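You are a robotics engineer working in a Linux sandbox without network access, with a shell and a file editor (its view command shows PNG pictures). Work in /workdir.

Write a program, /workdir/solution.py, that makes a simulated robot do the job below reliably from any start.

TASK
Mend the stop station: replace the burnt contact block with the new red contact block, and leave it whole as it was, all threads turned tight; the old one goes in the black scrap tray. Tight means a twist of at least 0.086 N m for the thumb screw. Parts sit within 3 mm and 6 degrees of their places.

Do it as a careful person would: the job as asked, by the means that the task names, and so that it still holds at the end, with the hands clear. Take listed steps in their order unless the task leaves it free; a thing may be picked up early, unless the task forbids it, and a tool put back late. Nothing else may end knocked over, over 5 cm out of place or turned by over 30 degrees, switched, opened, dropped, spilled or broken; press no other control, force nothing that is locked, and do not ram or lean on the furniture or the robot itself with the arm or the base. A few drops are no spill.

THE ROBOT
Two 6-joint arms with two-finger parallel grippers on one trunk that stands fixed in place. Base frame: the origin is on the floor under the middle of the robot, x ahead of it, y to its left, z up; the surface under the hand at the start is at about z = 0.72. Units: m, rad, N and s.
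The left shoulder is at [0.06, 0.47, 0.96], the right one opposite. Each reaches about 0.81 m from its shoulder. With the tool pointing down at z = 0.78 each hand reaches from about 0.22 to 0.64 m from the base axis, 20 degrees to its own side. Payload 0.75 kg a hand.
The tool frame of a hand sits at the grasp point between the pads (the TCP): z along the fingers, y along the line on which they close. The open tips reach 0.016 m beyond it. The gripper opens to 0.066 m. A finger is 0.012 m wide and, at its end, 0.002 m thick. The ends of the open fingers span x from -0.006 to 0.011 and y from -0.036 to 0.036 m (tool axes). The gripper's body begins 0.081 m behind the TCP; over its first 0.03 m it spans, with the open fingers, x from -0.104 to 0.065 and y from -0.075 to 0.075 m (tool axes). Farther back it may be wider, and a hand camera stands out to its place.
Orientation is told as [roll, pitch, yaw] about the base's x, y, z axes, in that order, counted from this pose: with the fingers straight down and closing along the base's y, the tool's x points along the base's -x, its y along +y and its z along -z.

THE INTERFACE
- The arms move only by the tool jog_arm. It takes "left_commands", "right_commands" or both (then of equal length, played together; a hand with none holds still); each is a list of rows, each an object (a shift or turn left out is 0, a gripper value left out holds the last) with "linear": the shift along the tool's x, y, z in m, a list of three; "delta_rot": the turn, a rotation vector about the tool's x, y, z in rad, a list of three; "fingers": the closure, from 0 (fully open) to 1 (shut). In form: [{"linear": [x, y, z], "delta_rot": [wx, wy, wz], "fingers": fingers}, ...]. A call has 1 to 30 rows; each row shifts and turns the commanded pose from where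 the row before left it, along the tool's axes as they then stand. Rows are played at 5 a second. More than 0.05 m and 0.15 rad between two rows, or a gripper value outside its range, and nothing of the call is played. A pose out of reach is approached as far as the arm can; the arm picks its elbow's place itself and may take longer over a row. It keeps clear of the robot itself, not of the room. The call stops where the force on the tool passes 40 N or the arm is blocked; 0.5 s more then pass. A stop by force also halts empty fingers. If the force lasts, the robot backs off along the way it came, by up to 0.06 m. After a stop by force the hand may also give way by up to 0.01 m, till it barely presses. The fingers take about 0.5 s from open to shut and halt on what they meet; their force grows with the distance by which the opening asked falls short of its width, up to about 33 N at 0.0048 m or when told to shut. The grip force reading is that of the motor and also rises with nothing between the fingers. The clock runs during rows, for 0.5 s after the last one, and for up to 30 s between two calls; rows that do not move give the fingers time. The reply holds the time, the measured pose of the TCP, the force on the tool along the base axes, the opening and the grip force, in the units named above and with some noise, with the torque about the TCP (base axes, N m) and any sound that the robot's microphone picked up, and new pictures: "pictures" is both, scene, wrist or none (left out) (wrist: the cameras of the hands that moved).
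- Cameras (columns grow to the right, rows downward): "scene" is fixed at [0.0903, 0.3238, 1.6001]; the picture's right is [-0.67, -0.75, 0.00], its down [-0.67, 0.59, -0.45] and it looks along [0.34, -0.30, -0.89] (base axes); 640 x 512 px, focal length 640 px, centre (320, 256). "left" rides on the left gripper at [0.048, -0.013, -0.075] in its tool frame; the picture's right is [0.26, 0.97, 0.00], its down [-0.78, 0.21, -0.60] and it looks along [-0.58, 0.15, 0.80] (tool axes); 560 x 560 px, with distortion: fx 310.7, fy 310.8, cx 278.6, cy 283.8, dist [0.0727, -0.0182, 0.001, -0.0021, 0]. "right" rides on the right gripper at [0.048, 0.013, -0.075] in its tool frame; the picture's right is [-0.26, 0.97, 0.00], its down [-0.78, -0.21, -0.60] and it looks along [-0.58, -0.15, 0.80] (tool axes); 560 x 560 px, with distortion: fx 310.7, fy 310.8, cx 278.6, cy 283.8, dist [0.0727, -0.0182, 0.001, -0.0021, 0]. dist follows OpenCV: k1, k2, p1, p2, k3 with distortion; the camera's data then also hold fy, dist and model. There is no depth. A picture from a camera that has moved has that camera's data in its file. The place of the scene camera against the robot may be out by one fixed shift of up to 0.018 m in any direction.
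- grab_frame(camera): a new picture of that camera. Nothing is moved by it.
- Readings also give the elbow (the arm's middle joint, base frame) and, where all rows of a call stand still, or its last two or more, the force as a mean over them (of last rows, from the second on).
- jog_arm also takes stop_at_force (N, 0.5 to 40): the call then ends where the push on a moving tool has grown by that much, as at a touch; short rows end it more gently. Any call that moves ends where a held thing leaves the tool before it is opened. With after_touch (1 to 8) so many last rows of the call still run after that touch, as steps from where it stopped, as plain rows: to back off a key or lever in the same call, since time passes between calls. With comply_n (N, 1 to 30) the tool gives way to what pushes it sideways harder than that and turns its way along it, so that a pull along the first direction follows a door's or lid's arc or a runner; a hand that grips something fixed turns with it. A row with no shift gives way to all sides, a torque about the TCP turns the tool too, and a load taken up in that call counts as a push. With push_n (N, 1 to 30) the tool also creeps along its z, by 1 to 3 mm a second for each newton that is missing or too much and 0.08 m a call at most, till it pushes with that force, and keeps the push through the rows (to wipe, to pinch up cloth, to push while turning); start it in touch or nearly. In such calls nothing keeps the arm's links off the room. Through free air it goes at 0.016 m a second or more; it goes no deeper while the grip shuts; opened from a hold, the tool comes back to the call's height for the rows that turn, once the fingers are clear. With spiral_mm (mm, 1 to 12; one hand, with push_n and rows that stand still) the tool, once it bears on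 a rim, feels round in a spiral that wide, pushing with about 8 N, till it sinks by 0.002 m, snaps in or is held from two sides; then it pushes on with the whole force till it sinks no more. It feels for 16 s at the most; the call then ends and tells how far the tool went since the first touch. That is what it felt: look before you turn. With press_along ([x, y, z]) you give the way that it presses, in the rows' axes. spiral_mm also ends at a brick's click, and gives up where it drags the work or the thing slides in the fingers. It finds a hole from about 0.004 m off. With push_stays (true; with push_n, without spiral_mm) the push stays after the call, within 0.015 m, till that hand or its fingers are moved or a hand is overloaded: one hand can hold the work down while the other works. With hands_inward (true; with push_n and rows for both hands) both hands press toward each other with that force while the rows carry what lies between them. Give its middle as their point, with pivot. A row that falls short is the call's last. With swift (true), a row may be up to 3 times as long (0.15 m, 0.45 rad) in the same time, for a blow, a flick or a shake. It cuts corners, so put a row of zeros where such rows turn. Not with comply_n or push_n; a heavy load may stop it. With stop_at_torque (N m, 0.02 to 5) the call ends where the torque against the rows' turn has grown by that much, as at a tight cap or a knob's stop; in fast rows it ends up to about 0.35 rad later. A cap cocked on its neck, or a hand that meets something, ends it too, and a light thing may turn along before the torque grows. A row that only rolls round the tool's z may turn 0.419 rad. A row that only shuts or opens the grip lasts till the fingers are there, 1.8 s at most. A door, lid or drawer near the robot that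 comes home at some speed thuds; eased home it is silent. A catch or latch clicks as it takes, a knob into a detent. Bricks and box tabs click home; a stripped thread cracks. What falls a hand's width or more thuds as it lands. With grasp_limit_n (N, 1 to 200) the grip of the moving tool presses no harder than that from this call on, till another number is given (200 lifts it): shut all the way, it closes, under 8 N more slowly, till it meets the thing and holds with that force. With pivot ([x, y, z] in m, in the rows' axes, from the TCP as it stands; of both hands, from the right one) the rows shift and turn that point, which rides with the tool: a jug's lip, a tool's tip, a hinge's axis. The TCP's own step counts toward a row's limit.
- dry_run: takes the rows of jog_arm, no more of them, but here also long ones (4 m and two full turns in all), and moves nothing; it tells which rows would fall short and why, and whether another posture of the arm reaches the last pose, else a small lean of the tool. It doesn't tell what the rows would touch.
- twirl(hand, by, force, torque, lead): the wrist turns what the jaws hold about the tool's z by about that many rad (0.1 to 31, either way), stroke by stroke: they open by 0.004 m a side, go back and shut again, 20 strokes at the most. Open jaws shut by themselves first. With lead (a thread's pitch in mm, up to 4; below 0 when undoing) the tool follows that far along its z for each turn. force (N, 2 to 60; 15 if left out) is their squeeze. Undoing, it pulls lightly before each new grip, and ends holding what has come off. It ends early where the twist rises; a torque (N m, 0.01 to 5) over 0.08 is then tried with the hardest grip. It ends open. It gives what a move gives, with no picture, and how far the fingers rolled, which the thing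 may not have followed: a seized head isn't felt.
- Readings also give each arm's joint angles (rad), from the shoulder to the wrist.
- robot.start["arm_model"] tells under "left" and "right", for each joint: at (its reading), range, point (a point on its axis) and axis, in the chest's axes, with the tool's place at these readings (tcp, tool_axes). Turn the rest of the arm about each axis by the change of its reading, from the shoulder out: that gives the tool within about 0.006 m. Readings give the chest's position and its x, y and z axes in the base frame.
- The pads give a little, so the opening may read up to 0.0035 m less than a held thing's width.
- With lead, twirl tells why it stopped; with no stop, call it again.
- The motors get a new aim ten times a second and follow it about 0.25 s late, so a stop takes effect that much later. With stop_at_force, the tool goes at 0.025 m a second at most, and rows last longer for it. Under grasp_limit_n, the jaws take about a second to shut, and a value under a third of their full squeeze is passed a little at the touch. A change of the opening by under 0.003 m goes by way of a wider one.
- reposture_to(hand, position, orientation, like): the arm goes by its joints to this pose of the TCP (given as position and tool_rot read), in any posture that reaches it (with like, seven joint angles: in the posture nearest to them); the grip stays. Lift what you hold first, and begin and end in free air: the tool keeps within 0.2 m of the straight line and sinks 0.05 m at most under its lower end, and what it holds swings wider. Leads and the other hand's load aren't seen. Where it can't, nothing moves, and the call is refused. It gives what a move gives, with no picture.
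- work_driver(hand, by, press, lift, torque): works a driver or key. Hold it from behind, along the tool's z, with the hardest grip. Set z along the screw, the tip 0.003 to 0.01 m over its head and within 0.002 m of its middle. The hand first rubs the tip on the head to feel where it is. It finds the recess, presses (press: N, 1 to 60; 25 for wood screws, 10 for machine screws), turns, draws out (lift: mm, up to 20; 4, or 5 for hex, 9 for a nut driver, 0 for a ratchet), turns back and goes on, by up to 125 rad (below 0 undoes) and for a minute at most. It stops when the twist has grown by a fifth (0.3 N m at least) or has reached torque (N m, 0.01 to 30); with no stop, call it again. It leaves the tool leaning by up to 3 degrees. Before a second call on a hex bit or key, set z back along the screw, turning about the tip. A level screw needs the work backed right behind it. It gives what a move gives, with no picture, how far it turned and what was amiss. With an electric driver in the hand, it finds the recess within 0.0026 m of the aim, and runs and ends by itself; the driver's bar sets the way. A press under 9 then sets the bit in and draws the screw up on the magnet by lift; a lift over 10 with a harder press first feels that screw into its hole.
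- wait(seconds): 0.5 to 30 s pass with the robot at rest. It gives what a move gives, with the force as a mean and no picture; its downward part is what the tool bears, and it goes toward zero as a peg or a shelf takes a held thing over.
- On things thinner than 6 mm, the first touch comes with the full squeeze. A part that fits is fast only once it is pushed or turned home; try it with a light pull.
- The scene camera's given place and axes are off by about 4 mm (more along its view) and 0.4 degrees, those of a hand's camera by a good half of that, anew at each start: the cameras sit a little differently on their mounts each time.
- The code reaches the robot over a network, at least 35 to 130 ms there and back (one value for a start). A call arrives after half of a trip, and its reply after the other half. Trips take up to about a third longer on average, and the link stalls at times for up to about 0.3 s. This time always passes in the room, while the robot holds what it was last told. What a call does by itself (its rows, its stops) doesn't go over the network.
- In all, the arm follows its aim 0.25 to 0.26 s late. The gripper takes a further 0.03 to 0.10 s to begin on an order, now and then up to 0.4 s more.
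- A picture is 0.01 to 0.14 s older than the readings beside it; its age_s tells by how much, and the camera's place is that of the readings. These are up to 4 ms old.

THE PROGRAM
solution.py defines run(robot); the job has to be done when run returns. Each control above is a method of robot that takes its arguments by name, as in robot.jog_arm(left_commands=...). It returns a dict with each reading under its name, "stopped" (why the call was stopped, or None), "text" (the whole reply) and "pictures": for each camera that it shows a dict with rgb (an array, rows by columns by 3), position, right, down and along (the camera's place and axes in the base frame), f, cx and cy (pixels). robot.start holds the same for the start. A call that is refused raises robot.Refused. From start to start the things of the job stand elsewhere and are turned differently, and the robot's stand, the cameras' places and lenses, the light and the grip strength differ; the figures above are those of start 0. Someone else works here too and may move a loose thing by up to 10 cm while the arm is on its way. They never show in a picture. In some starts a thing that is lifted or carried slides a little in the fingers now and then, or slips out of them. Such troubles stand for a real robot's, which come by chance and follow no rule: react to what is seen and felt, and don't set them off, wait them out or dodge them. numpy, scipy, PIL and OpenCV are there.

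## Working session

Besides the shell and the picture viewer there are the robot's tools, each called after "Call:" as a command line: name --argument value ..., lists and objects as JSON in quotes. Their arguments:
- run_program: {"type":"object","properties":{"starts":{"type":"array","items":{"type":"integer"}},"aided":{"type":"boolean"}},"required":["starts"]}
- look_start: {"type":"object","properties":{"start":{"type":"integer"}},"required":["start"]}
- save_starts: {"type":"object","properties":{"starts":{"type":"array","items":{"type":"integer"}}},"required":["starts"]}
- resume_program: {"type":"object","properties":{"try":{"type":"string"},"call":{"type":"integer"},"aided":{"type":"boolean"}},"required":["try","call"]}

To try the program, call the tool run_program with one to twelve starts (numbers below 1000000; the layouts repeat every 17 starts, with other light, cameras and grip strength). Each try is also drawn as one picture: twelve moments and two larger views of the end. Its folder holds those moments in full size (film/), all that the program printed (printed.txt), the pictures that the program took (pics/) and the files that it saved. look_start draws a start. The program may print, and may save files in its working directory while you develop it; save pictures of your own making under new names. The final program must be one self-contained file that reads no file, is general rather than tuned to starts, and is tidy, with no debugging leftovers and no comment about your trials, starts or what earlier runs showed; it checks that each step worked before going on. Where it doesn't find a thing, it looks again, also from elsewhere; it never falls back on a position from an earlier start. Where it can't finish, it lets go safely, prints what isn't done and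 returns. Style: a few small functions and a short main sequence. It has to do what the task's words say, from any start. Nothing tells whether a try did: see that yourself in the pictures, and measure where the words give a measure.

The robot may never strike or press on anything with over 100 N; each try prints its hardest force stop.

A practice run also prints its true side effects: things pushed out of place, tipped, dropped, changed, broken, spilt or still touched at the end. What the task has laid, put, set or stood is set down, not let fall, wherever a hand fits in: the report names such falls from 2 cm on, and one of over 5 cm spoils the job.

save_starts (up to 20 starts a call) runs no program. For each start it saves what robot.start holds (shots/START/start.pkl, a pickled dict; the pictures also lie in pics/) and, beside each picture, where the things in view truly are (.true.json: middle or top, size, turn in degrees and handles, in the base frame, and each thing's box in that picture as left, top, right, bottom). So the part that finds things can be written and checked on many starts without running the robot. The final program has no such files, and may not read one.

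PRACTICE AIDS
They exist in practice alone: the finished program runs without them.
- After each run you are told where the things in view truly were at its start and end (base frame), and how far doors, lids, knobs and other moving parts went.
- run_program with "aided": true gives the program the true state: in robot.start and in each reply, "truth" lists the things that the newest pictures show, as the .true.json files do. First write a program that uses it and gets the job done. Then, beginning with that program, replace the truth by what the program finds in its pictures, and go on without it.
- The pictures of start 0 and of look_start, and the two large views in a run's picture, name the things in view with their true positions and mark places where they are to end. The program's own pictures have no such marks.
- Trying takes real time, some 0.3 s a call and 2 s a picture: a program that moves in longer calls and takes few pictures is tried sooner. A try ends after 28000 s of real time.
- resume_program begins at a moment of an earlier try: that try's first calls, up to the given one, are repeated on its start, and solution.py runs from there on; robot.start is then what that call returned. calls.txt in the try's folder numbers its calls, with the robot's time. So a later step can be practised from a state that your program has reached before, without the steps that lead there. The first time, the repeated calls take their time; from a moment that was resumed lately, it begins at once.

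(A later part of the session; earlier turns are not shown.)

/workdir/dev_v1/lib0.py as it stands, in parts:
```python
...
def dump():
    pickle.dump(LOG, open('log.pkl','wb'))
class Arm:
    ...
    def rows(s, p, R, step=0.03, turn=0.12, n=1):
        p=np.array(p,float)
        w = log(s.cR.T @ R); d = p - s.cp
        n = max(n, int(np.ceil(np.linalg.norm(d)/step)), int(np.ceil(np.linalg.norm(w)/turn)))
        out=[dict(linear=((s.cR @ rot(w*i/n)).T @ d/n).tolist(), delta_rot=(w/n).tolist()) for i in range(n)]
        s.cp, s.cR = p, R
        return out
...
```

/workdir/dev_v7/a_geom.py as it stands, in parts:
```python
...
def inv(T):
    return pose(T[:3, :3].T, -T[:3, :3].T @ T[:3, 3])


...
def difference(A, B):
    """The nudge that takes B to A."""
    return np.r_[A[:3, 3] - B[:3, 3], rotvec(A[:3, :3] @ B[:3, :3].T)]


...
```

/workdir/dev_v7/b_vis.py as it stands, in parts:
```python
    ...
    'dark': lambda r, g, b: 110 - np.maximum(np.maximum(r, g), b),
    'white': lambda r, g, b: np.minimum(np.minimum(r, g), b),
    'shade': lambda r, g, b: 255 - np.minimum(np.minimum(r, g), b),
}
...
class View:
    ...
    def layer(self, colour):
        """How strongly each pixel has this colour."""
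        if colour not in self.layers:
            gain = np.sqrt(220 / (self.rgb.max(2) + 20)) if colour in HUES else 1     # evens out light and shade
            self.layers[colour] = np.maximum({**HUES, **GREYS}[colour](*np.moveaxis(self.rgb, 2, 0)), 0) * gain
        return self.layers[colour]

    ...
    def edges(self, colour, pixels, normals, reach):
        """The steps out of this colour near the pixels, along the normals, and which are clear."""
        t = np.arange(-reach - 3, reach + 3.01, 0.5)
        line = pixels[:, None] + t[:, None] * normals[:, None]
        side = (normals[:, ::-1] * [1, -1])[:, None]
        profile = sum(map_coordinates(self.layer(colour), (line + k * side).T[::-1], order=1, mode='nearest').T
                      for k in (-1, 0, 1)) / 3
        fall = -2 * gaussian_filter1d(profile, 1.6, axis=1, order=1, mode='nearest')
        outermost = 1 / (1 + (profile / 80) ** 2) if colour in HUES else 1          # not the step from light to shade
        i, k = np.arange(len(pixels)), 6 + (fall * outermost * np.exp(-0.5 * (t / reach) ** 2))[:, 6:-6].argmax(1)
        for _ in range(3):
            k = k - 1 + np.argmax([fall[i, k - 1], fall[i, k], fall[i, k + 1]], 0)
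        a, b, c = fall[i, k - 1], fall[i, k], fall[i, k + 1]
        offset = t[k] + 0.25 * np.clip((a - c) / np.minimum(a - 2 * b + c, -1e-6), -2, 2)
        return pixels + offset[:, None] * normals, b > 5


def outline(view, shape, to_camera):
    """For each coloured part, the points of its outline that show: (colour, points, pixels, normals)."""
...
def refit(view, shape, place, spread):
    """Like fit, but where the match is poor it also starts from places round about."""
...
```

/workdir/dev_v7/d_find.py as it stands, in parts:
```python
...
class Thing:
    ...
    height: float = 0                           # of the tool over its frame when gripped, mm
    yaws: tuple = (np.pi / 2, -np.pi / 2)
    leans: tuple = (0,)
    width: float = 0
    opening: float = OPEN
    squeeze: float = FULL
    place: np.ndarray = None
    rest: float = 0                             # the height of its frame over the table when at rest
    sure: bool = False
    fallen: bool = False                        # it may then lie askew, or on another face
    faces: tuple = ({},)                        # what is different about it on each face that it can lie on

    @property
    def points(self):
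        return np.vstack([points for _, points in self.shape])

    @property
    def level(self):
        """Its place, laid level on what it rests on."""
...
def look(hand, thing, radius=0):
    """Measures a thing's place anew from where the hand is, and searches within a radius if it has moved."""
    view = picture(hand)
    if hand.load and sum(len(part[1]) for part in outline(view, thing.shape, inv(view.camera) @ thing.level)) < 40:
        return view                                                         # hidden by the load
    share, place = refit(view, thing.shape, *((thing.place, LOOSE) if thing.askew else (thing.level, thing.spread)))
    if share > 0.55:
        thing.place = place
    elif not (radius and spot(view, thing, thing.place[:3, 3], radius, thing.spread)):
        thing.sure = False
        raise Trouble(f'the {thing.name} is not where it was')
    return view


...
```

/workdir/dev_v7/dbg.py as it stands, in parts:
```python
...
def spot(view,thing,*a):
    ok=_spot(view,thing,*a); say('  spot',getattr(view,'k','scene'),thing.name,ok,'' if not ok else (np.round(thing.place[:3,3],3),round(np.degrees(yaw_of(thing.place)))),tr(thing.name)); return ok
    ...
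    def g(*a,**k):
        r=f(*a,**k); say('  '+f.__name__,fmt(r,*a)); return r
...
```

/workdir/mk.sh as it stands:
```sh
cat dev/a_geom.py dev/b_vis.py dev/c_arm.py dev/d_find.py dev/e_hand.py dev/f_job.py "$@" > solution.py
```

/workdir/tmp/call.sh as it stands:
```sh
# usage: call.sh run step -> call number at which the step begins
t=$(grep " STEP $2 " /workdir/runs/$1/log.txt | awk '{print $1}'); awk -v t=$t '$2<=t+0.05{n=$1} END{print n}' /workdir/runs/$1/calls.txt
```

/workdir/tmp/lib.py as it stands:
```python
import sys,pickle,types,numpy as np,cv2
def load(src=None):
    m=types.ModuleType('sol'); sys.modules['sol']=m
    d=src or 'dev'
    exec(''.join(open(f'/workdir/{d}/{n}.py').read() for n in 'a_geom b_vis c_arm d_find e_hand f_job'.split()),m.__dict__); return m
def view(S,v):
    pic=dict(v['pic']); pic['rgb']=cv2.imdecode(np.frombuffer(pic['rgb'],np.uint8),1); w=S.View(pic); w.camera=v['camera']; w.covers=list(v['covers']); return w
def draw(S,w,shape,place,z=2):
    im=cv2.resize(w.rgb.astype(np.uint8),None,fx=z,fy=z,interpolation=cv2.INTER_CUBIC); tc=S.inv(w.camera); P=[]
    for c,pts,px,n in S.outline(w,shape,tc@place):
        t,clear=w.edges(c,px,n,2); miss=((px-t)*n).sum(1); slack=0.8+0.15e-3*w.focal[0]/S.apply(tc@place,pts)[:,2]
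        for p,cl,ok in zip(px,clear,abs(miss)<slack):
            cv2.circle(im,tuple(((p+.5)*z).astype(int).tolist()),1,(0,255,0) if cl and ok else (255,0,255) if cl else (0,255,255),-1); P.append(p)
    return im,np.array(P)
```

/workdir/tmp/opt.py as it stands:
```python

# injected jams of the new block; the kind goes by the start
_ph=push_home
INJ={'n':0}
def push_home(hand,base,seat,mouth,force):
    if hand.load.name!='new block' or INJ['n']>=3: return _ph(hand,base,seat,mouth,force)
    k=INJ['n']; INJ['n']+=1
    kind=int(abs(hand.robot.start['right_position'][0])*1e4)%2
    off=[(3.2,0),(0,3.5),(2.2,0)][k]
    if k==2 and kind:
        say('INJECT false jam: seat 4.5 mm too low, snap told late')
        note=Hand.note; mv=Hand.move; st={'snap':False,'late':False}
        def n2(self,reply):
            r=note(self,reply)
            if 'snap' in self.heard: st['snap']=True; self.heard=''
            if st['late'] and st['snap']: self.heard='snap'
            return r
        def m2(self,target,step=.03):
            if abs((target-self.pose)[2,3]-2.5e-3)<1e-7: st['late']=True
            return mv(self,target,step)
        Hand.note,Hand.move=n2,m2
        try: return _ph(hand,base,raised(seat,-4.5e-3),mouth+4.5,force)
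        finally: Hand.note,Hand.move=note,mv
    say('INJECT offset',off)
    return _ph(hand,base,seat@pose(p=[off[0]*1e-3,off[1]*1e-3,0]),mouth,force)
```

```bash
cd /workdir; export OMP_NUM_THREADS=1; cat > tmp/mkset.py <<'E'
import sys,glob,re,os; sys.path.insert(0,'tmp')
from lib import *
S=load(); out=[]
for f in sorted(glob.glob('runs/0[456]*/log.pkl')):
    if f[5:8]<'046': continue
    d=os.path.dirname(f); L=pickle.load(open(f,'rb')); tags={}
    for l in open(d+'/log.txt'):
        m=re.match(r'\s*\S+\s+(look|held) (\d+) ([lr]) (.*?) (-?\d\.\d\d) ',l)
        if m and float(m[5])>0.45: tags[(int(m[2]),round(float(m[5]),2))]=(m[1],m[4],m[3])
    pngs={s:sorted(glob.glob(d+f'/pics/*_{s}.png'),key=lambda p:int(os.path.basename(p).split('_')[0]))[1:] for s in('left','right')}
    idx={s:[k for k,v in enumerate(L['views']) if v['side']==s] for s in pngs}
    seen={}
    for k,shape,place,p,s,spread,ncov in L['fits']:
        t=tags.get((k,round(s,2)))
        if not t: continue
        v=dict(L['views'][k]); v.pop('truth')
        if ncov!=len(v['covers']):
            h=[g for g in L['fits'] if g[0]==k][0]
            v['covers']=list(v['covers'])
        v['covers']=list(v['covers'])[:ncov]
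        n=seen[t]=seen.get(t,0)+1
        if t[1]=='lid' and t[0]=='look' and n%8: continue
        png=len(pngs[v['side']])==len(idx[v['side']])
        if png:
            im=cv2.imread(pngs[v['side']][idx[v['side']].index(k)])[...,::-1]
            assert abs(im.astype(float)-cv2.imdecode(np.frombuffer(v['pic']['rgb'],np.uint8),1)).mean()<4
            v['pic']=dict(v['pic'],rgb=cv2.imencode('.png',im)[1].tobytes())
        out.append(dict(run=d[5:],k=k,tag=t,v=v,shape=shape,place=place,p=p,s=s,spread=spread,png=png))
pickle.dump(out,open('tmp/set.pkl','wb')); print(len(out),sum(o['png'] for o in out))
E
python3 tmp/mkset.py; ls -la tmp/set.pkl
python3 - <<'E'
import sys; sys.path.insert(0,'tmp')
from lib import *
S=load(); D=pickle.load(open('tmp/set.pkl','rb'))
np.set_printoptions(precision=0,suppress=True,linewidth=200)
for o in D:
    if o['png'] and o['run']=='061_start1066' and o['k']==78:
        w=view(S,o['v']); tc=S.inv(w.camera)
        for c,pts,px,n in S.outline(w,o['shape'],tc@o['p']):
            ang=np.round(np.degrees(np.arctan2(n[:,1],n[:,0]))/15)
            for a in np.unique(ang):
                m=ang==a
                if m.sum()<5: continue
                t=np.arange(-6,7.); line=px[m][:,None]+t[:,None]*n[m][:,None]
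                print(a*15,m.sum()); 
                for ch in range(3): print('  ',S.map_coordinates(w.rgb[...,ch],line.T[::-1],order=1).T.mean(0))
                print('  L',S.map_coordinates(w.layer('rust'),line.T[::-1],order=1).T.mean(0))
E
```

```text
2150 201
-rw-r--r-- 1 agent agent 187039565 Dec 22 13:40 tmp/set.pkl
-165.0 7
   [41. 41. 40. 40. 39. 38. 37. 51. 83. 98. 98. 98. 99.]
   [ 30.  30.  29.  29.  28.  28.  31.  50.  88. 107. 109. 109. 110.]
   [ 32.  32.  32.  31.  31.  31.  35.  56.  96. 117. 120. 120. 121.]
  L [32. 32. 32. 33. 32. 28. 14.  2.  0.  0.  0.  0.  0.]
-105.0 8
   [37. 37. 36. 34. 33. 31. 28. 32. 56. 76. 78. 80. 82.]
   [29. 28. 28. 27. 26. 25. 24. 31. 60. 83. 87. 89. 92.]
   [ 32.  32.  31.  30.  29.  28.  27.  35.  66.  91.  96.  99. 102.]
  L [25. 24. 23. 22. 21. 19. 10.  1.  0.  0.  0.  0.  0.]
-15.0 31
   [39. 38. 35. 32. 29. 29. 28. 29. 48. 75. 83. 83. 83.]
   [26. 26. 24. 23. 23. 24. 26. 30. 53. 83. 93. 93. 94.]
   [ 28.  28.  26.  25.  25.  27.  29.  34.  58.  91. 101. 102. 103.]
  L [36. 35. 32. 27. 19. 11.  6.  2.  0.  0.  0.  0.  0.]
75.0 9
   [ 44.  44.  44.  44.  43.  41.  47.  82. 115. 118. 116. 117. 117.]
   [ 40.  39.  38.  36.  33.  31.  42.  84. 124. 131. 129. 130. 131.]
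   [ 44.  43.  41.  38.  35.  33.  46.  91. 135. 142. 142. 142. 143.]
  L [16. 16. 20. 24. 27. 28. 11.  0.  0.  0.  0.  0.  0.]
165.0 14
   [ 42.  42.  40.  34.  40.  74. 101. 103. 102. 102. 102. 103. 104.]
   [ 29.  29.  28.  25.  36.  76. 109. 114. 114. 114. 114. 115. 116.]
   [ 30.  31.  30.  27.  40.  84. 119. 125. 125. 125. 125. 126. 127.]
  L [37. 37. 36. 29. 10.  0.  0.  0.  0.  0.  0.  0.  0.]
```

```bash
cd /workdir; export OMP_NUM_THREADS=1; cat > tmp/ev.py <<'E'
import sys,collections; sys.path.insert(0,'tmp')
from lib import *
S=load('dev_v7'); D=pickle.load(open('tmp/set.pkl','rb'))
only=sys.argv[2] if len(sys.argv)>2 else ''
D=[o for o in D if only in o['tag'][1]]
def balance(w):
    s=np.log(w.rgb[::8,::8].reshape(-1,3)+5); tint=s-s.mean(1,keepdims=True)
    grey=(np.linalg.norm(tint,axis=1)<0.3)&(s.mean(1)>np.log(70))&(s.max(1)<np.log(250))
    if grey.any(): w.rgb=(w.rgb/np.exp(np.median(tint[grey],0))).astype(np.float32)
def dark(k,top=110):
    def f(w): w.layers['rust']=w.layer('rust')+k*np.maximum(top-w.rgb[...,1],0)
    return f
V={'A':[],'B':[balance],'C':[dark(1)],'C5':[dark(.5)],'C5t':[dark(.5,150)],'D':[balance,dark(1)],'D5':[balance,dark(.5)],'D5t':[balance,dark(.5,150)],'D3t':[balance,dark(.3,200)]}
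for name in sys.argv[1].split(','):
    R=collections.defaultdict(list)
    for o in D:
        w=view(S,o['v'])
        for f in V[name]: f(w)
        s,p=S.refit(w,o['shape'],o['place'],o['spread']); d=S.difference(p,o['p'])
        R[o['tag']].append((round(s,2),o['run'][:3]+o['run'][9:],o['k'],np.linalg.norm(d[:2])*1e3,(p-o['place'])[2,3]*1e3))
    print('==',name)
    for t in sorted(R):
        v=sorted(R[t]); a=np.array([x[0] for x in v]); z=[x[4] for x in v]
        print(' ',*t,len(v),'med %.2f p5 %.2f'%(np.median(a),np.percentile(a,5)),'shift max %.1f dz %.2f+-%.2f'%(max(x[3] for x in v),np.mean(z),np.std(z)),[(float(x[0]),)+x[1:3] for x in v[:3]])
E
(python3 tmp/ev.py A,B,C,C5,C5t burnt > tmp/o1.txt &  python3 tmp/ev.py D,D5,D5t,D3t burnt > tmp/o2.txt; wait); cat tmp/o1.txt tmp/o2.txt
```

```text
== A
  held burnt block l 50 med 0.81 p5 0.69 shift max 4.5 dz 0.06+-0.61 [(0.64, '0571021', 74), (0.67, '0571019', 74), (0.69, '047358', 74)]
  held burnt block r 48 med 0.95 p5 0.85 shift max 0.6 dz 0.56+-0.72 [(0.75, '047366', 80), (0.84, '047359', 80), (0.84, '0521007', 90)]
  look burnt block l 30 med 0.86 p5 0.75 shift max 0.2 dz -0.34+-0.56 [(0.74, '061353', 75), (0.75, '0521007', 85), (0.76, '047358', 75)]
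  look burnt block r 99 med 0.78 p5 0.55 shift max 0.5 dz -0.66+-0.50 [(0.51, '0571032', 78), (0.53, '0611066', 78), (0.53, '0611066', 100)]
== B
  held burnt block l 50 med 0.80 p5 0.69 shift max 2.3 dz 0.08+-0.47 [(0.6, '0571021', 74), (0.66, '046353', 74), (0.69, '047358', 74)]
  held burnt block r 48 med 0.97 p5 0.86 shift max 0.6 dz 0.66+-0.74 [(0.79, '047366', 80), (0.86, '046350', 89), (0.86, '0571024', 100)]
  look burnt block l 30 med 0.92 p5 0.74 shift max 0.4 dz -0.32+-0.52 [(0.71, '0571021', 75), (0.74, '0571015', 75), (0.75, '0521007', 85)]
  look burnt block r 99 med 0.84 p5 0.60 shift max 0.5 dz -0.54+-0.38 [(0.55, '0611066', 78), (0.57, '0571032', 78), (0.57, '0611066', 100)]
== C
  held burnt block l 50 med 0.81 p5 0.72 shift max 3.4 dz 0.16+-0.42 [(0.71, '047358', 74), (0.71, '0571019', 74), (0.72, '047363', 85)]
  held burnt block r 48 med 1.00 p5 0.82 shift max 0.7 dz 0.79+-0.72 [(0.69, '047366', 80), (0.77, '047370', 80), (0.82, '047359', 80)]
  look burnt block l 30 med 1.00 p5 0.96 shift max 0.4 dz 0.15+-0.51 [(0.84, '061353', 75), (0.95, '0571024', 95), (0.97, '046356', 75)]
  look burnt block r 99 med 1.00 p5 0.92 shift max 1.1 dz -0.03+-0.32 [(0.77, '046350', 87), (0.8, '046350', 86), (0.87, '046350', 85)]
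== C5
  held burnt block l 50 med 0.81 p5 0.70 shift max 1.6 dz 0.08+-0.49 [(0.69, '047358', 74), (0.69, '047372', 76), (0.7, '047366', 74)]
  held burnt block r 48 med 1.00 p5 0.81 shift max 0.7 dz 0.75+-0.70 [(0.71, '047366', 80), (0.79, '047370', 80), (0.8, '0571023', 90)]
  look burnt block l 30 med 0.98 p5 0.89 shift max 0.4 dz 0.04+-0.54 [(0.81, '061353', 75), (0.89, '0521004', 75), (0.9, '0571021', 75)]
  look burnt block r 99 med 0.99 p5 0.83 shift max 1.0 dz -0.18+-0.37 [(0.71, '046350', 86), (0.77, '046350', 85), (0.77, '046350', 87)]
== C5t
  held burnt block l 50 med 0.81 p5 0.70 shift max 1.6 dz 0.17+-0.46 [(0.69, '047358', 74), (0.69, '047372', 76), (0.7, '046353', 74)]
  held burnt block r 48 med 0.97 p5 0.81 shift max 0.7 dz 0.90+-0.69 [(0.71, '047366', 80), (0.79, '047370', 80), (0.8, '0571023', 90)]
  look burnt block l 30 med 0.98 p5 0.89 shift max 0.4 dz 0.11+-0.56 [(0.83, '061353', 75), (0.89, '0521004', 75), (0.9, '0571021', 75)]
  look burnt block r 99 med 0.99 p5 0.85 shift max 1.0 dz -0.11+-0.37 [(0.71, '046350', 86), (0.77, '046350', 85), (0.77, '046350', 87)]
== D
  held burnt block l 50 med 0.81 p5 0.71 shift max 3.2 dz 0.09+-0.49 [(0.69, '0571023', 84), (0.71, '047358', 74), (0.71, '047372', 75)]
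  held burnt block r 48 med 0.98 p5 0.77 shift max 0.7 dz 0.82+-0.74 [(0.75, '047366', 80), (0.77, '047370', 80), (0.77, '0571023', 90)]
  look burnt block l 30 med 1.00 p5 0.97 shift max 0.5 dz 0.16+-0.47 [(0.94, '061353', 75), (0.97, '046356', 75), (0.97, '0571024', 95)]
  look burnt block r 99 med 1.00 p5 0.93 shift max 1.2 dz 0.02+-0.32 [(0.86, '046350', 87), (0.89, '0521007', 88), (0.92, '046344', 87)]
== D5
  held burnt block l 50 med 0.81 p5 0.71 shift max 1.5 dz 0.09+-0.49 [(0.69, '047358', 74), (0.69, '047372', 76), (0.7, '047362', 74)]
  held burnt block r 48 med 0.97 p5 0.80 shift max 0.6 dz 0.78+-0.73 [(0.75, '047366', 80), (0.76, '047370', 80), (0.78, '0571023', 90)]
  look burnt block l 30 med 0.99 p5 0.91 shift max 0.4 dz 0.06+-0.49 [(0.87, '061353', 75), (0.89, '0521004', 75), (0.94, '046341', 75)]
  look burnt block r 99 med 0.99 p5 0.88 shift max 1.1 dz -0.09+-0.32 [(0.81, '046350', 87), (0.83, '0611066', 91), (0.86, '047367', 88)]
== D5t
  held burnt block l 50 med 0.81 p5 0.69 shift max 1.6 dz 0.18+-0.47 [(0.69, '047358', 74), (0.69, '047372', 76), (0.69, '0571021', 74)]
  held burnt block r 48 med 0.97 p5 0.80 shift max 0.6 dz 0.94+-0.73 [(0.75, '047366', 80), (0.76, '047370', 80), (0.78, '0571023', 90)]
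  look burnt block l 30 med 0.98 p5 0.91 shift max 0.4 dz 0.13+-0.51 [(0.87, '061353', 75), (0.89, '0521004', 75), (0.94, '046341', 75)]
  look burnt block r 99 med 0.99 p5 0.88 shift max 1.1 dz -0.02+-0.32 [(0.81, '046350', 87), (0.83, '0611066', 91), (0.85, '0611066', 95)]
== D3t
  held burnt block l 50 med 0.81 p5 0.70 shift max 3.3 dz 0.28+-0.54 [(0.63, '0571021', 74), (0.69, '0521007', 84), (0.69, '0571019', 74)]
  held burnt block r 48 med 0.97 p5 0.83 shift max 0.6 dz 0.92+-0.73 [(0.74, '047366', 80), (0.8, '0571023', 90), (0.82, '047370', 80)]
  look burnt block l 30 med 0.97 p5 0.88 shift max 0.4 dz 0.03+-0.52 [(0.81, '061353', 75), (0.87, '0521004', 75), (0.9, '0611066', 75)]
  look burnt block r 99 med 0.97 p5 0.80 shift max 1.0 dz -0.13+-0.34 [(0.68, '046350', 87), (0.76, '0571032', 78), (0.79, '046352', 78)]
```

```bash
cd /workdir; export OMP_NUM_THREADS=1; python3 - <<'E'
s=open('dev/b_vis.py').read()
s=s.replace("""    'white': lambda r, g, b: np.minimum(np.minimum(r, g), b),
""","""    'soot': lambda r, g, b: 110 - g,
    'white': lambda r, g, b: np.minimum(np.minimum(r, g), b),
""")
old=s[s.index("        profile = sum(map_coordinates(self.layer(colour)"):s.index("        fall = -2 *")]
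s=s.replace(old,"""        image = self.layer(colour)
        if colour == 'rust':
            image = image + self.layer('soot')                                      # its flanks show nearly black
        profile = sum(map_coordinates(image, (line + k * side).T[::-1], order=1, mode='nearest').T
                      for k in (-1, 0, 1)) / 3
""")
open('dev/b_vis.py','w').write(s)
E
(python3 tmp/ev.py A > tmp/o1.txt &  python3 tmp/ev.py D > tmp/o2.txt; wait); cat tmp/o1.txt tmp/o2.txt | grep -v burnt
python3 - <<'E'
import glob,re,collections,numpy as np
D=collections.defaultdict(list); O=collections.defaultdict(list)
for f in sorted(glob.glob('runs/0[456]*/log.txt')):
    if f[5:8]<'046': continue
    step=''
    for l in open(f):
        if 'STEP' in l: step=l.split()[3]; first=True
        m=re.match(r'\s*\S+\s+spot (\S+) (.*?) ([01][\d.]*) ',l)
        if m: D[(m[2],'scene' if m[1]=='scene' else 'hand',step=='calibrate')].append(float(m[3]))
        m=re.match(r'\s*\S+\s+(true_mount|rust_in) (\S+)',l)
        if m: O[m[1]].append(float(m[2]))
        m=re.match(r'\s*\S+\s+gone \S+ (\S+)',l)
        if m: O['gone'].append(float(m[1]))
        m=re.match(r'\s*\S+\s+screw_rise (\S+)',l)
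        if m: O[('rise',step,first)].append(float(m[1])); first=False
        m=re.match(r'\s*\S+\s+grasp \S+ (.*) gap (\S+)',l)
        if m: O[('gap',m[1])].append(float(m[2]))
for k in sorted(D):
    a=np.array(D[k]); print(k,len(a),'misses',(a==0).sum(),np.percentile(a[a>0],[0,10,50]).round(2) if a.any() else '')
for k,a in O.items(): print(k,len(a),np.percentile(a,[0,2,10,50,90,98,100]).round(2))
E
```

```text
== A
  held lid l 116 med 0.79 p5 0.73 shift max 0.5 dz 0.08+-0.16 [(0.69, '047362', 97), (0.71, '0571023', 110), (0.72, '046354', 60)]
  held new block l 152 med 0.90 p5 0.82 shift max 3.8 dz 0.41+-0.68 [(0.75, '0571021', 88), (0.76, '0571038', 88), (0.79, '0521006', 97)]
  held new block r 8 med 0.96 p5 0.90 shift max 0.2 dz 0.64+-0.41 [(0.88, '046348', 89), (0.93, '047367', 95), (0.95, '046350', 94)]
  held plate l 104 med 0.99 p5 0.92 shift max 0.0 dz 0.15+-0.88 [(0.82, '047364', 87), (0.88, '046341', 92), (0.89, '0521004', 92)]
  look base l 417 med 0.95 p5 0.89 shift max 0.2 dz 0.31+-0.70 [(0.81, '0521010', 83), (0.83, '0571032', 72), (0.83, '0571032', 86)]
  look base r 120 med 0.84 p5 0.75 shift max 0.4 dz 1.40+-0.59 [(0.72, '047359', 70), (0.73, '047366', 70), (0.74, '046354', 70)]
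  look lid l 393 med 0.92 p5 0.82 shift max 1.1 dz -0.05+-0.61 [(0.68, '047372', 44), (0.75, '0571015', 43), (0.76, '046352', 43)]
  look lid r 85 med 0.89 p5 0.80 shift max 0.7 dz 0.30+-0.50 [(0.7, '0521007', 57), (0.79, '047366', 130), (0.79, '047367', 49)]
  look new block l 121 med 0.86 p5 0.73 shift max 0.3 dz -0.50+-0.42 [(0.66, '0521010', 78), (0.66, '0521010', 79), (0.66, '0571021', 84)]
  look new block r 32 med 0.85 p5 0.77 shift max 0.3 dz -0.80+-0.34 [(0.73, '046350', 93), (0.76, '046356', 84), (0.77, '0571019', 86)]
  look plate l 330 med 1.00 p5 0.93 shift max 0.1 dz 0.11+-0.65 [(0.87, '0571019', 100), (0.89, '047364', 86), (0.89, '0521004', 91)]
  look tray l 12 med 0.91 p5 0.79 shift max 0.4 dz 1.62+-1.07 [(0.71, '047372', 76), (0.85, '047362', 75), (0.89, '046346', 88)]
  look tray r 33 med 0.93 p5 0.84 shift max 0.8 dz 1.11+-0.56 [(0.61, '047366', 80), (0.79, '061353', 80), (0.87, '046352', 80)]
== D
  held lid l 116 med 0.80 p5 0.73 shift max 0.4 dz 0.10+-0.15 [(0.67, '047372', 96), (0.7, '047362', 97), (0.72, '0571015', 99)]
  held new block l 152 med 0.89 p5 0.80 shift max 3.7 dz 0.37+-0.71 [(0.76, '0571032', 88), (0.76, '0571038', 88), (0.77, '0571021', 88)]
  held new block r 8 med 0.96 p5 0.90 shift max 0.3 dz 0.59+-0.41 [(0.88, '046348', 89), (0.93, '047367', 95), (0.96, '046350', 94)]
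  held plate l 104 med 0.99 p5 0.92 shift max 0.1 dz 0.15+-0.88 [(0.84, '047364', 87), (0.88, '046341', 92), (0.88, '0521004', 92)]
  look base l 417 med 0.94 p5 0.88 shift max 0.4 dz 0.33+-0.71 [(0.79, '0571032', 86), (0.83, '0521010', 83), (0.85, '046353', 73)]
  look base r 120 med 0.84 p5 0.73 shift max 0.4 dz 1.39+-0.59 [(0.7, '0571038', 70), (0.71, '047366', 70), (0.72, '046354', 70)]
  look lid l 393 med 0.92 p5 0.82 shift max 1.2 dz -0.04+-0.61 [(0.73, '047372', 44), (0.75, '046352', 43), (0.76, '047359', 108)]
  look lid r 85 med 0.90 p5 0.79 shift max 0.5 dz 0.35+-0.51 [(0.7, '0521007', 57), (0.76, '046351', 132), (0.78, '047366', 130)]
  look new block l 121 med 0.84 p5 0.73 shift max 0.4 dz -0.57+-0.43 [(0.68, '0521010', 79), (0.69, '046354', 79), (0.69, '0521010', 78)]
  look new block r 32 med 0.84 p5 0.77 shift max 0.3 dz -0.87+-0.34 [(0.71, '0571019', 86), (0.75, '047367', 94), (0.78, '046350', 92)]
  look plate l 330 med 1.00 p5 0.93 shift max 0.1 dz 0.12+-0.65 [(0.87, '0571019', 100), (0.89, '047364', 86), (0.89, '0521004', 91)]
  look tray l 12 med 0.91 p5 0.77 shift max 1.0 dz 1.90+-0.75 [(0.71, '047372', 76), (0.81, '046346', 88), (0.9, '046340', 75)]
  look tray r 33 med 0.93 p5 0.81 shift max 0.7 dz 1.16+-0.54 [(0.61, '047366', 80), (0.8, '061353', 80), (0.82, '046352', 80)]
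('burnt block', 'hand', False) 16 misses 12 [0.69 0.69 0.69]
('burnt block', 'scene', False) 3 misses 0 [0.9  0.91 0.95]
('lid', 'hand', False) 74 misses 2 [0.87 0.92 0.97]
('lid', 'hand', True) 400 misses 0 [0.8  0.91 0.96]
('lid', 'scene', False) 6 misses 1 [0.96 0.97 1.  ]
('lid', 'scene', True) 40 misses 0 [0.89 0.98 1.  ]
('new block', 'hand', False) 40 misses 0 [0.81 0.82 0.92]
('new block', 'scene', False) 40 misses 0 [0.83 0.86 0.94]
('plate', 'hand', False) 16 misses 4 [1. 1. 1.]
('tray', 'hand', False) 41 misses 1 [0.71 0.9  0.94]
('tray', 'scene', False) 40 misses 0 [0.73 0.87 0.94]
true_mount 455 [0.5  0.65 0.75 0.9  0.98 1.   1.  ]
('rise', 'undo', True) 160 [-0.75 -0.5  -0.25  0.25  0.77  1.25  1.25]
('rise', 'undo', False) 160 [4.   4.25 4.5  5.12 5.75 6.45 6.75]
('gap', 'lid') 121 [29.2 29.2 29.3 29.5 29.7 29.8 30. ]
gone 40 [0.21 0.23 0.24 0.31 0.36 0.39 0.42]
('gap', 'plate') 84 [54.9  54.9  54.93 55.2  55.3  55.43 55.5 ]
('gap', 'burnt block') 68 [12.5  12.53 12.6  12.8  13.   13.1  13.2 ]
rust_in 38 [359.   371.58 400.7  489.   569.7  631.86 640.  ]
('gap', 'new block') 47 [12.4  12.58 12.66 12.9  13.1  13.21 13.3 ]
('rise', 'tighten', True) 167 [-0.5  -0.17  3.75  5.    5.75  6.    6.25]
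('rise', 'tighten', False) 171 [-1.   -0.75 -0.5   0.25  1.    1.25  6.  ]
```

```bash
cd /workdir; export OMP_NUM_THREADS=1; python3 - <<'E'
s=open('tmp/ev.py').read()
s=s.replace("V={","def red(k):\n    def f(w): w.layers['red']=w.layer('red')+k*np.maximum(110-w.rgb[...,1],0)\n    return f\nV={'R':[red(1)],'R5':[red(.5)],")
open('tmp/ev.py','w').write(s)
E
(python3 tmp/ev.py R > tmp/o1.txt &  python3 tmp/ev.py R5 new > tmp/o2.txt; wait); cat tmp/o1.txt tmp/o2.txt | grep -v "burnt\|tray\|plate"
python3 - <<'E'
import sys; sys.path.insert(0,'tmp')
from lib import *
S=load(); D=pickle.load(open('tmp/set.pkl','rb')); rows=[]
for r,k,n in (('047_start366',80,'tray'),('047_start372',76,'tray'),('052_start1010',79,'new block')):
    o=[o for o in D if o['run']==r and o['k']==k and o['tag'][1]==n][0]
    im,P=draw(S,view(S,o['v']),o['shape'],o['p'],2); rows.append(cv2.resize(im,(660,660),interpolation=cv2.INTER_AREA))
cv2.imwrite('tmp/m.png',np.hstack(rows)[...,::-1])
E
```

```text
== R
  held lid l 116 med 0.79 p5 0.73 shift max 0.5 dz 0.04+-0.16 [(0.7, '0571023', 110), (0.71, '0571015', 100), (0.71, '0571032', 100)]
  held new block l 152 med 0.90 p5 0.79 shift max 3.8 dz 0.41+-0.69 [(0.71, '048362', 8), (0.71, '0571021', 88), (0.76, '046348', 97)]
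  held new block r 8 med 0.95 p5 0.89 shift max 0.3 dz 0.76+-0.39 [(0.87, '046348', 89), (0.92, '046356', 85), (0.93, '047365', 95)]
  look base l 417 med 0.95 p5 0.88 shift max 0.5 dz 0.30+-0.70 [(0.76, '0521010', 83), (0.81, '0571032', 86), (0.83, '0521004', 87)]
  look base r 120 med 0.83 p5 0.74 shift max 0.4 dz 1.40+-0.59 [(0.71, '047359', 70), (0.72, '047366', 70), (0.72, '0571019', 70)]
  look lid l 393 med 0.92 p5 0.83 shift max 1.1 dz -0.11+-0.60 [(0.68, '047372', 44), (0.72, '047359', 108), (0.75, '0571015', 43)]
  look lid r 85 med 0.90 p5 0.80 shift max 0.7 dz 0.30+-0.50 [(0.7, '0521007', 57), (0.79, '047366', 130), (0.79, '047367', 49)]
  look new block l 121 med 0.86 p5 0.78 shift max 0.3 dz -0.23+-0.46 [(0.74, '046340', 77), (0.74, '046348', 93), (0.75, '046354', 79)]
  look new block r 32 med 0.86 p5 0.80 shift max 0.3 dz -0.41+-0.30 [(0.77, '046356', 84), (0.79, '047367', 94), (0.8, '047367', 92)]
== R5
  held new block l 152 med 0.90 p5 0.80 shift max 3.8 dz 0.42+-0.70 [(0.72, '0571021', 88), (0.75, '047362', 83), (0.77, '0571038', 88)]
  held new block r 8 med 0.95 p5 0.91 shift max 0.2 dz 0.69+-0.39 [(0.89, '046348', 89), (0.94, '047365', 95), (0.95, '046356', 85)]
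  look new block l 121 med 0.86 p5 0.76 shift max 0.2 dz -0.34+-0.45 [(0.73, '046354', 79), (0.73, '0521010', 79), (0.75, '046340', 79)]
  look new block r 32 med 0.85 p5 0.79 shift max 0.2 dz -0.54+-0.31 [(0.75, '046356', 84), (0.79, '046350', 93), (0.79, '047367', 94)]
```

View /workdir/tmp/m.png

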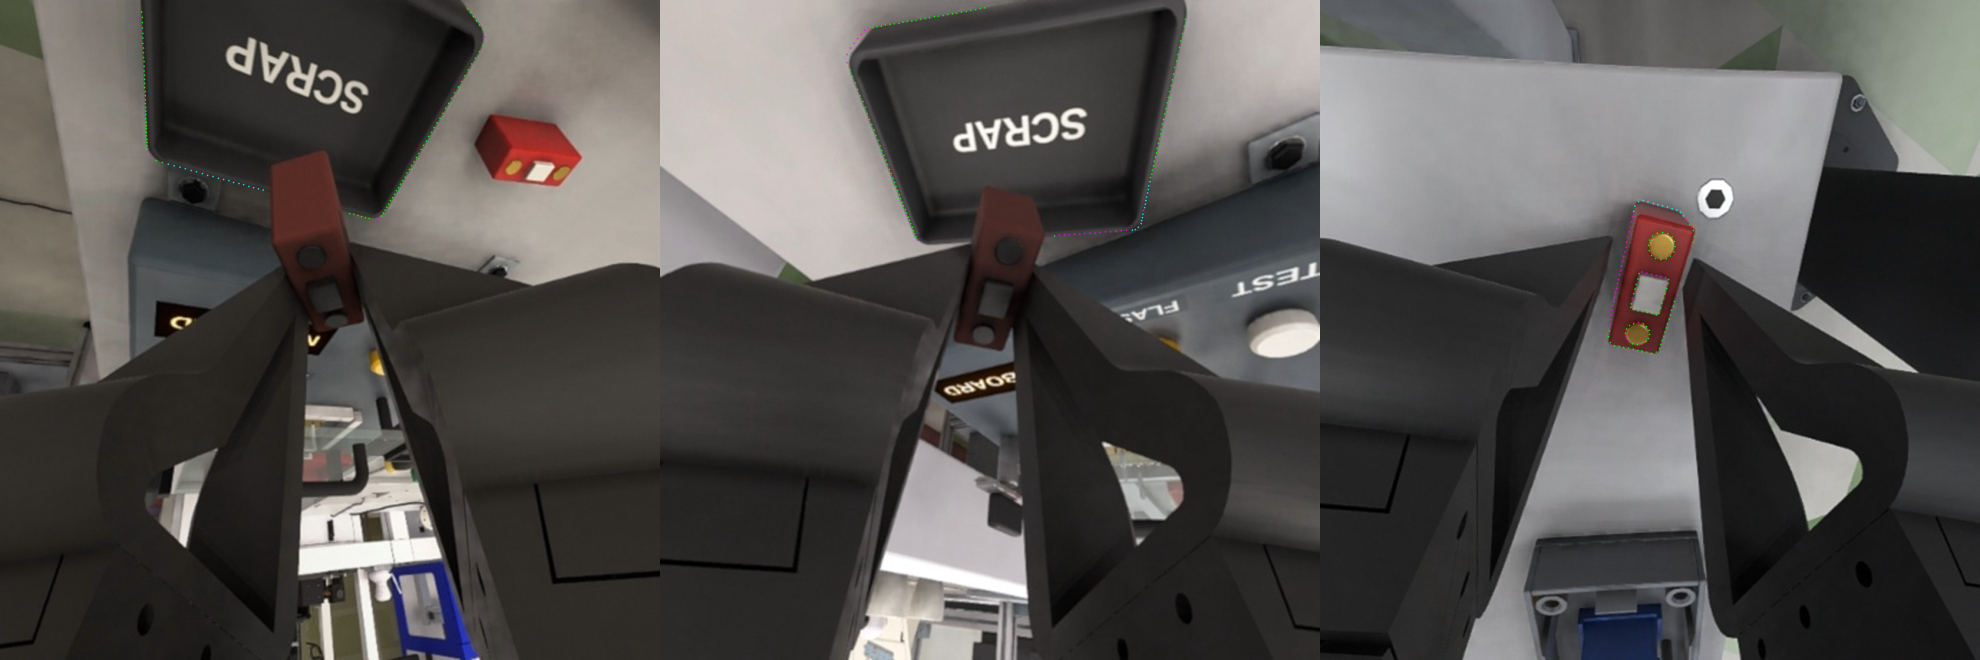

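```bash
cd /workdir; export OMP_NUM_THREADS=1; python3 - <<'E'
s=open('dev/b_vis.py').read()
s=s.replace("""        if colour == 'rust':
            image = image + self.layer('soot')                                      # its flanks show nearly black
""","""        if colour in ('red', 'rust'):
            image = image + self.layer('soot')                                      # their flanks show nearly black
""")
open('dev/b_vis.py','w').write(s)
s=open('dev/d_find.py').read()
s=s.replace("""    sure: bool = False
""","""    sure: bool = False
    faint: bool = False                         # it has shown poorly, as in bad light; less is then asked of a match
""")
s=s.replace("""    if share > 0.55:
        thing.place = place
    elif not (radius and spot(view, thing, thing.place[:3, 3], radius, thing.spread)):
        thing.sure = False
""","""    if share > (0.42 if thing.faint else 0.55):
        thing.place = place
    elif not (radius and spot(view, thing, thing.place[:3, 3], radius, thing.spread)):
        thing.sure, thing.faint = False, share > 0.42
""")
open('dev/d_find.py','w').write(s)
s=open('tmp/opt.py').read()
s=s.replace("off=[(3.2,0),(0,3.5),(2.2,0)][k]","off=[(6,0),(0,4.5),(4,0)][k]").replace("if k==2 and kind:","if k==2 or (k==1 and kind):")
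open('tmp/opt.py','w').write(s)
E
sh mk.sh dev/dbg.py tmp/opt.py; python3 -c "import ast;ast.parse(open('solution.py').read())"
```

```text
(no output)
```

Call:
run_program --starts '[1066,1032,1038,350]' --aided true

```text
start 1066: the program ran to its end; ended at 1753 s after 967 calls; force stops 0; side effects: none; picture: runs/062_start1066/film.png
truly, at the start (base frame, m): stop station base middle [0.394, 0.137, 0.741], turned -107.0 degrees; stop station lid middle [0.391, 0.129, 0.764], turned -107.0 degrees; red contact block middle [0.36, -0.038, 0.735], turned 74.0 degrees; red button head middle [0.406, 0.177, 0.789], turned -107.0 degrees; green button head middle [0.391, 0.129, 0.784], turned -107.0 degrees; blue button head middle [0.376, 0.081, 0.784], turned -107.0 degrees; thumb screw middle [0.395, 0.227, 0.762], turned -107.0 degrees; thumb screw middle [0.444, 0.212, 0.762], turned -107.0 degrees; thumb screw middle [0.338, 0.046, 0.762], turned -107.0 degrees; thumb screw middle [0.388, 0.03, 0.762], turned -107.0 degrees; black scrap tray top [0.461, -0.104, 0.724], turned -112.0 degrees; screw stand middle [0.42, 0.295, 0.744], turned -90.0 degrees; black scrap tray middle [0.461, -0.104, 0.732], turned -112.0 degrees; circuit board middle [0.58, 0.23, 0.729], turned -86.0 degrees; test button middle [0.592, 0.06, 0.772], slid to -0.0 (shut 0.0, open 0.004); flash button middle [0.592, 0.01, 0.772], slid to -0.0 (shut 0.0, open 0.004)
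truly, at the end (base frame, m): stop station base middle [0.396, 0.136, 0.741], turned -108.0 degrees; stop station lid middle [0.393, 0.127, 0.764], turned -108.0 degrees; red button head middle [0.408, 0.175, 0.789], turned -108.0 degrees; green button head middle [0.393, 0.127, 0.784], turned -108.0 degrees; blue button head middle [0.378, 0.08, 0.784], turned -108.0 degrees; thumb screw middle [0.397, 0.226, 0.762], turned -154.0 degrees; thumb screw middle [0.446, 0.21, 0.762], turned -150.0 degrees; thumb screw middle [0.34, 0.045, 0.762], turned -154.0 degrees; thumb screw middle [0.389, 0.029, 0.762], turned -151.0 degrees; burnt contact block middle [0.461, -0.103, 0.739], turned 132.0 degrees; black scrap tray top [0.461, -0.104, 0.724], turned -112.0 degrees; screw stand middle [0.42, 0.295, 0.744], turned -90.0 degrees
truly, parts that move: test button slides from 0 (shut) to 4 (open) mm: -0 at the start, -0 to -0 on the way, -0 at the end; flash button slides from 0 (shut) to 4 (open) mm: -0 at the start, -0 to -0 on the way, -0 at the end; tester lid clamp turns from 0 (shut) to 90 (open) degrees: 90 at the start, 90 to 90 on the way, 90 at the end; tester lid turns from 0 (shut) to 100 (open) degrees: -0 at the start, -0 to -0 on the way, -0 at the end; sprung pin bed slides from 0 (shut) to 1 (open) mm: -0 at the start, -0 to -0 on the way, -0 at the end
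Trouble: the new block jams on its way in
Trouble: the plate does not sit flat on the base
Trouble: the plate does not sit flat on the base
Done.

start 1032: the program ran to its end; ended at 1663 s after 889 calls; force stops 0; side effects: none; picture: runs/062_start1032/film.png
truly, at the start (base frame, m): stop station base middle [0.394, 0.137, 0.741], turned -107.0 degrees; stop station lid middle [0.391, 0.129, 0.764], turned -107.0 degrees; red contact block middle [0.36, -0.038, 0.735], turned 74.0 degrees; red button head middle [0.406, 0.177, 0.789], turned -107.0 degrees; green button head middle [0.391, 0.129, 0.784], turned -107.0 degrees; blue button head middle [0.376, 0.081, 0.784], turned -107.0 degrees; thumb screw middle [0.395, 0.227, 0.762], turned -107.0 degrees; thumb screw middle [0.444, 0.212, 0.762], turned -107.0 degrees; thumb screw middle [0.338, 0.046, 0.762], turned -107.0 degrees; thumb screw middle [0.388, 0.03, 0.762], turned -107.0 degrees; black scrap tray top [0.461, -0.104, 0.724], turned -112.0 degrees; screw stand middle [0.42, 0.295, 0.744], turned -90.0 degrees; circuit board middle [0.58, 0.23, 0.729], turned -86.0 degrees; test button middle [0.592, 0.06, 0.772], slid to -0.0 (shut 0.0, open 0.004); flash button middle [0.592, 0.01, 0.772], slid to -0.0 (shut 0.0, open 0.004); battery pack middle [0.62, 0.35, 0.731], turned -80.0 degrees
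truly, at the end (base frame, m): stop station base middle [0.395, 0.138, 0.741], turned -107.0 degrees; stop station lid middle [0.392, 0.129, 0.764], turned -107.0 degrees; red button head middle [0.407, 0.177, 0.789], turned -107.0 degrees; green button head middle [0.392, 0.129, 0.784], turned -107.0 degrees; blue button head middle [0.377, 0.081, 0.784], turned -107.0 degrees; thumb screw middle [0.395, 0.228, 0.762], turned -153.0 degrees; thumb screw middle [0.445, 0.212, 0.762], turned -150.0 degrees; thumb screw middle [0.339, 0.046, 0.762], turned -150.0 degrees; thumb screw middle [0.389, 0.031, 0.762], turned -143.0 degrees; burnt contact block middle [0.465, -0.1, 0.739], turned 133.0 degrees; black scrap tray top [0.461, -0.104, 0.724], turned -112.0 degrees; screw stand middle [0.42, 0.295, 0.744], turned -90.0 degrees
truly, parts that move: test button slides from 0 (shut) to 4 (open) mm: -0 at the start, -0 to -0 on the way, -0 at the end; flash button slides from 0 (shut) to 4 (open) mm: -0 at the start, -0 to -0 on the way, -0 at the end; tester lid clamp turns from 0 (shut) to 90 (open) degrees: 90 at the start, 90 to 90 on the way, 90 at the end; tester lid turns from 0 (shut) to 100 (open) degrees: -0 at the start, -0 to -0 on the way, -0 at the end; sprung pin bed slides from 0 (shut) to 1 (open) mm: -0 at the start, -0 to -0 on the way, -0 at the end
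Trouble: the new block jams on its way in
Done.

start 1038: the program ran to its end; ended at 1851 s after 973 calls; force stops 1, the hardest at 40 N; side effects: none; picture: runs/062_start1038/film.png
truly, at the start (base frame, m): stop station base middle [0.351, 0.075, 0.741], turned -73.0 degrees; stop station lid middle [0.353, 0.066, 0.764], turned -73.0 degrees; red contact block middle [0.461, 0.065, 0.735], turned -133.0 degrees; red button head middle [0.339, 0.114, 0.789], turned -73.0 degrees; green button head middle [0.353, 0.066, 0.784], turned -73.0 degrees; blue button head middle [0.368, 0.018, 0.784], turned -73.0 degrees; thumb screw middle [0.301, 0.15, 0.762], turned -73.0 degrees; thumb screw middle [0.351, 0.165, 0.762], turned -73.0 degrees; thumb screw middle [0.355, -0.032, 0.762], turned -73.0 degrees; thumb screw middle [0.405, -0.018, 0.762], turned -73.0 degrees; black scrap tray top [0.41, -0.149, 0.724], turned -157.0 degrees; black scrap tray middle [0.41, -0.149, 0.732], turned -157.0 degrees; screw stand middle [0.42, 0.245, 0.744], turned -90.0 degrees; flash button middle [0.592, -0.04, 0.772], slid to -0.0 (shut 0.0, open 0.004); tester lid clamp middle [0.671, -0.168, 0.817], turned to 90.0 degrees (shut 0.0, open 90.0); test button middle [0.592, 0.01, 0.772], slid to -0.0 (shut 0.0, open 0.004)
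truly, at the end (base frame, m): stop station base middle [0.35, 0.077, 0.741], turned -74.0 degrees; stop station lid middle [0.353, 0.068, 0.764], turned -74.0 degrees; red button head middle [0.339, 0.116, 0.789], turned -74.0 degrees; green button head middle [0.353, 0.068, 0.784], turned -74.0 degrees; blue button head middle [0.366, 0.02, 0.784], turned -74.0 degrees; thumb screw middle [0.301, 0.152, 0.762], turned -115.0 degrees; thumb screw middle [0.351, 0.166, 0.762], turned -123.0 degrees; thumb screw middle [0.354, -0.031, 0.762], turned -109.0 degrees; thumb screw middle [0.404, -0.016, 0.762], turned -125.0 degrees; burnt contact block middle [0.41, -0.148, 0.739], turned 133.0 degrees; black scrap tray top [0.411, -0.149, 0.724], turned -157.0 degrees; screw stand middle [0.42, 0.245, 0.744], turned -90.0 degrees; small white cup middle [0.58, 0.4, 0.759], turned -90.0 degrees
truly, parts that move: flash button slides from 0 (shut) to 4 (open) mm: -0 at the start, -0 to -0 on the way, -0 at the end; tester lid clamp turns from 0 (shut) to 90 (open) degrees: 90 at the start, 90 to 90 on the way, 90 at the end; test button slides from 0 (shut) to 4 (open) mm: -0 at the start, -0 to -0 on the way, -0 at the end; tester lid turns from 0 (shut) to 100 (open) degrees: -0 at the start, -0 to -0 on the way, -0 at the end; sprung pin bed slides from 0 (shut) to 1 (open) mm: -0 at the start, -0 to -0 on the way, -0 at the end
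Trouble: the new block jams on its way in
Trouble: the left hand was stopped in row 2 (left hand): the force on the tool passed its limit at 40 N (the readings are from after the stop); the commanded pose is now the measured one
Trouble: the base is not where it was
Trouble: the base is nowhere to be seen
Done.

start 350: the program ran to its end; ended at 1961 s after 1020 calls; force stops 0; side effects: none; picture: runs/062_start350/film.png
truly, at the start (base frame, m): stop station base middle [0.393, 0.01, 0.741], turned -71.0 degrees; stop station lid middle [0.396, 0.001, 0.764], turned -71.0 degrees; red contact block middle [0.259, -0.221, 0.735], turned 104.0 degrees; red button head middle [0.38, 0.048, 0.789], turned -71.0 degrees; green button head middle [0.396, 0.001, 0.784], turned -71.0 degrees; blue button head middle [0.412, -0.046, 0.784], turned -71.0 degrees; thumb screw middle [0.341, 0.083, 0.762], turned -71.0 degrees; thumb screw middle [0.39, 0.099, 0.762], turned -71.0 degrees; thumb screw middle [0.402, -0.097, 0.762], turned -71.0 degrees; thumb screw middle [0.451, -0.081, 0.762], turned -71.0 degrees; black scrap tray top [0.405, -0.192, 0.724], turned -104.0 degrees; tester lid clamp middle [0.621, -0.218, 0.817], turned to 90.0 degrees (shut 0.0, open 90.0); black scrap tray middle [0.405, -0.192, 0.732], turned -104.0 degrees; flash button middle [0.542, -0.09, 0.772], slid to -0.0 (shut 0.0, open 0.004); test button middle [0.542, -0.04, 0.772], slid to -0.0 (shut 0.0, open 0.004); tester lid middle [0.678, -0.12, 0.8], turned to -0.0 degrees (shut 0.0, open 100.0)
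truly, at the end (base frame, m): stop station base middle [0.397, 0.011, 0.741], turned -71.0 degrees; stop station lid middle [0.4, 0.002, 0.764], turned -71.0 degrees; red button head middle [0.383, 0.049, 0.789], turned -71.0 degrees; green button head middle [0.4, 0.002, 0.784], turned -71.0 degrees; blue button head middle [0.416, -0.045, 0.784], turned -71.0 degrees; thumb screw middle [0.344, 0.083, 0.762], turned -100.0 degrees; thumb screw middle [0.393, 0.1, 0.762], turned -111.0 degrees; thumb screw middle [0.407, -0.096, 0.762], turned -105.0 degrees; thumb screw middle [0.456, -0.079, 0.762], turned -107.0 degrees; burnt contact block middle [0.408, -0.19, 0.739], turned 129.0 degrees; black scrap tray top [0.406, -0.192, 0.724], turned -104.0 degrees; screw stand middle [0.37, 0.195, 0.744], turned -90.0 degrees; black scrap tray middle [0.406, -0.192, 0.732], turned -104.0 degrees; tester lid clamp middle [0.621, -0.218, 0.817], turned to 90.0 degrees (shut 0.0, open 90.0); green cup nest middle [0.705, -0.615, 0.857], turned -90.0 degrees
truly, parts that move: tester lid clamp turns from 0 (shut) to 90 (open) degrees: 90 at the start, 90 to 90 on the way, 90 at the end; flash button slides from 0 (shut) to 4 (open) mm: -0 at the start, -0 to -0 on the way, -0 at the end; test button slides from 0 (shut) to 4 (open) mm: -0 at the start, -0 to -0 on the way, -0 at the end; tester lid turns from 0 (shut) to 100 (open) degrees: -0 at the start, -0 to -0 on the way, -0 at the end; sprung pin bed slides from 0 (shut) to 1 (open) mm: -0 at the start, -0 to -0 on the way, -0 at the end
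Trouble: the new block jams on its way in
Trouble: the new block jams on its way in
Done.
```

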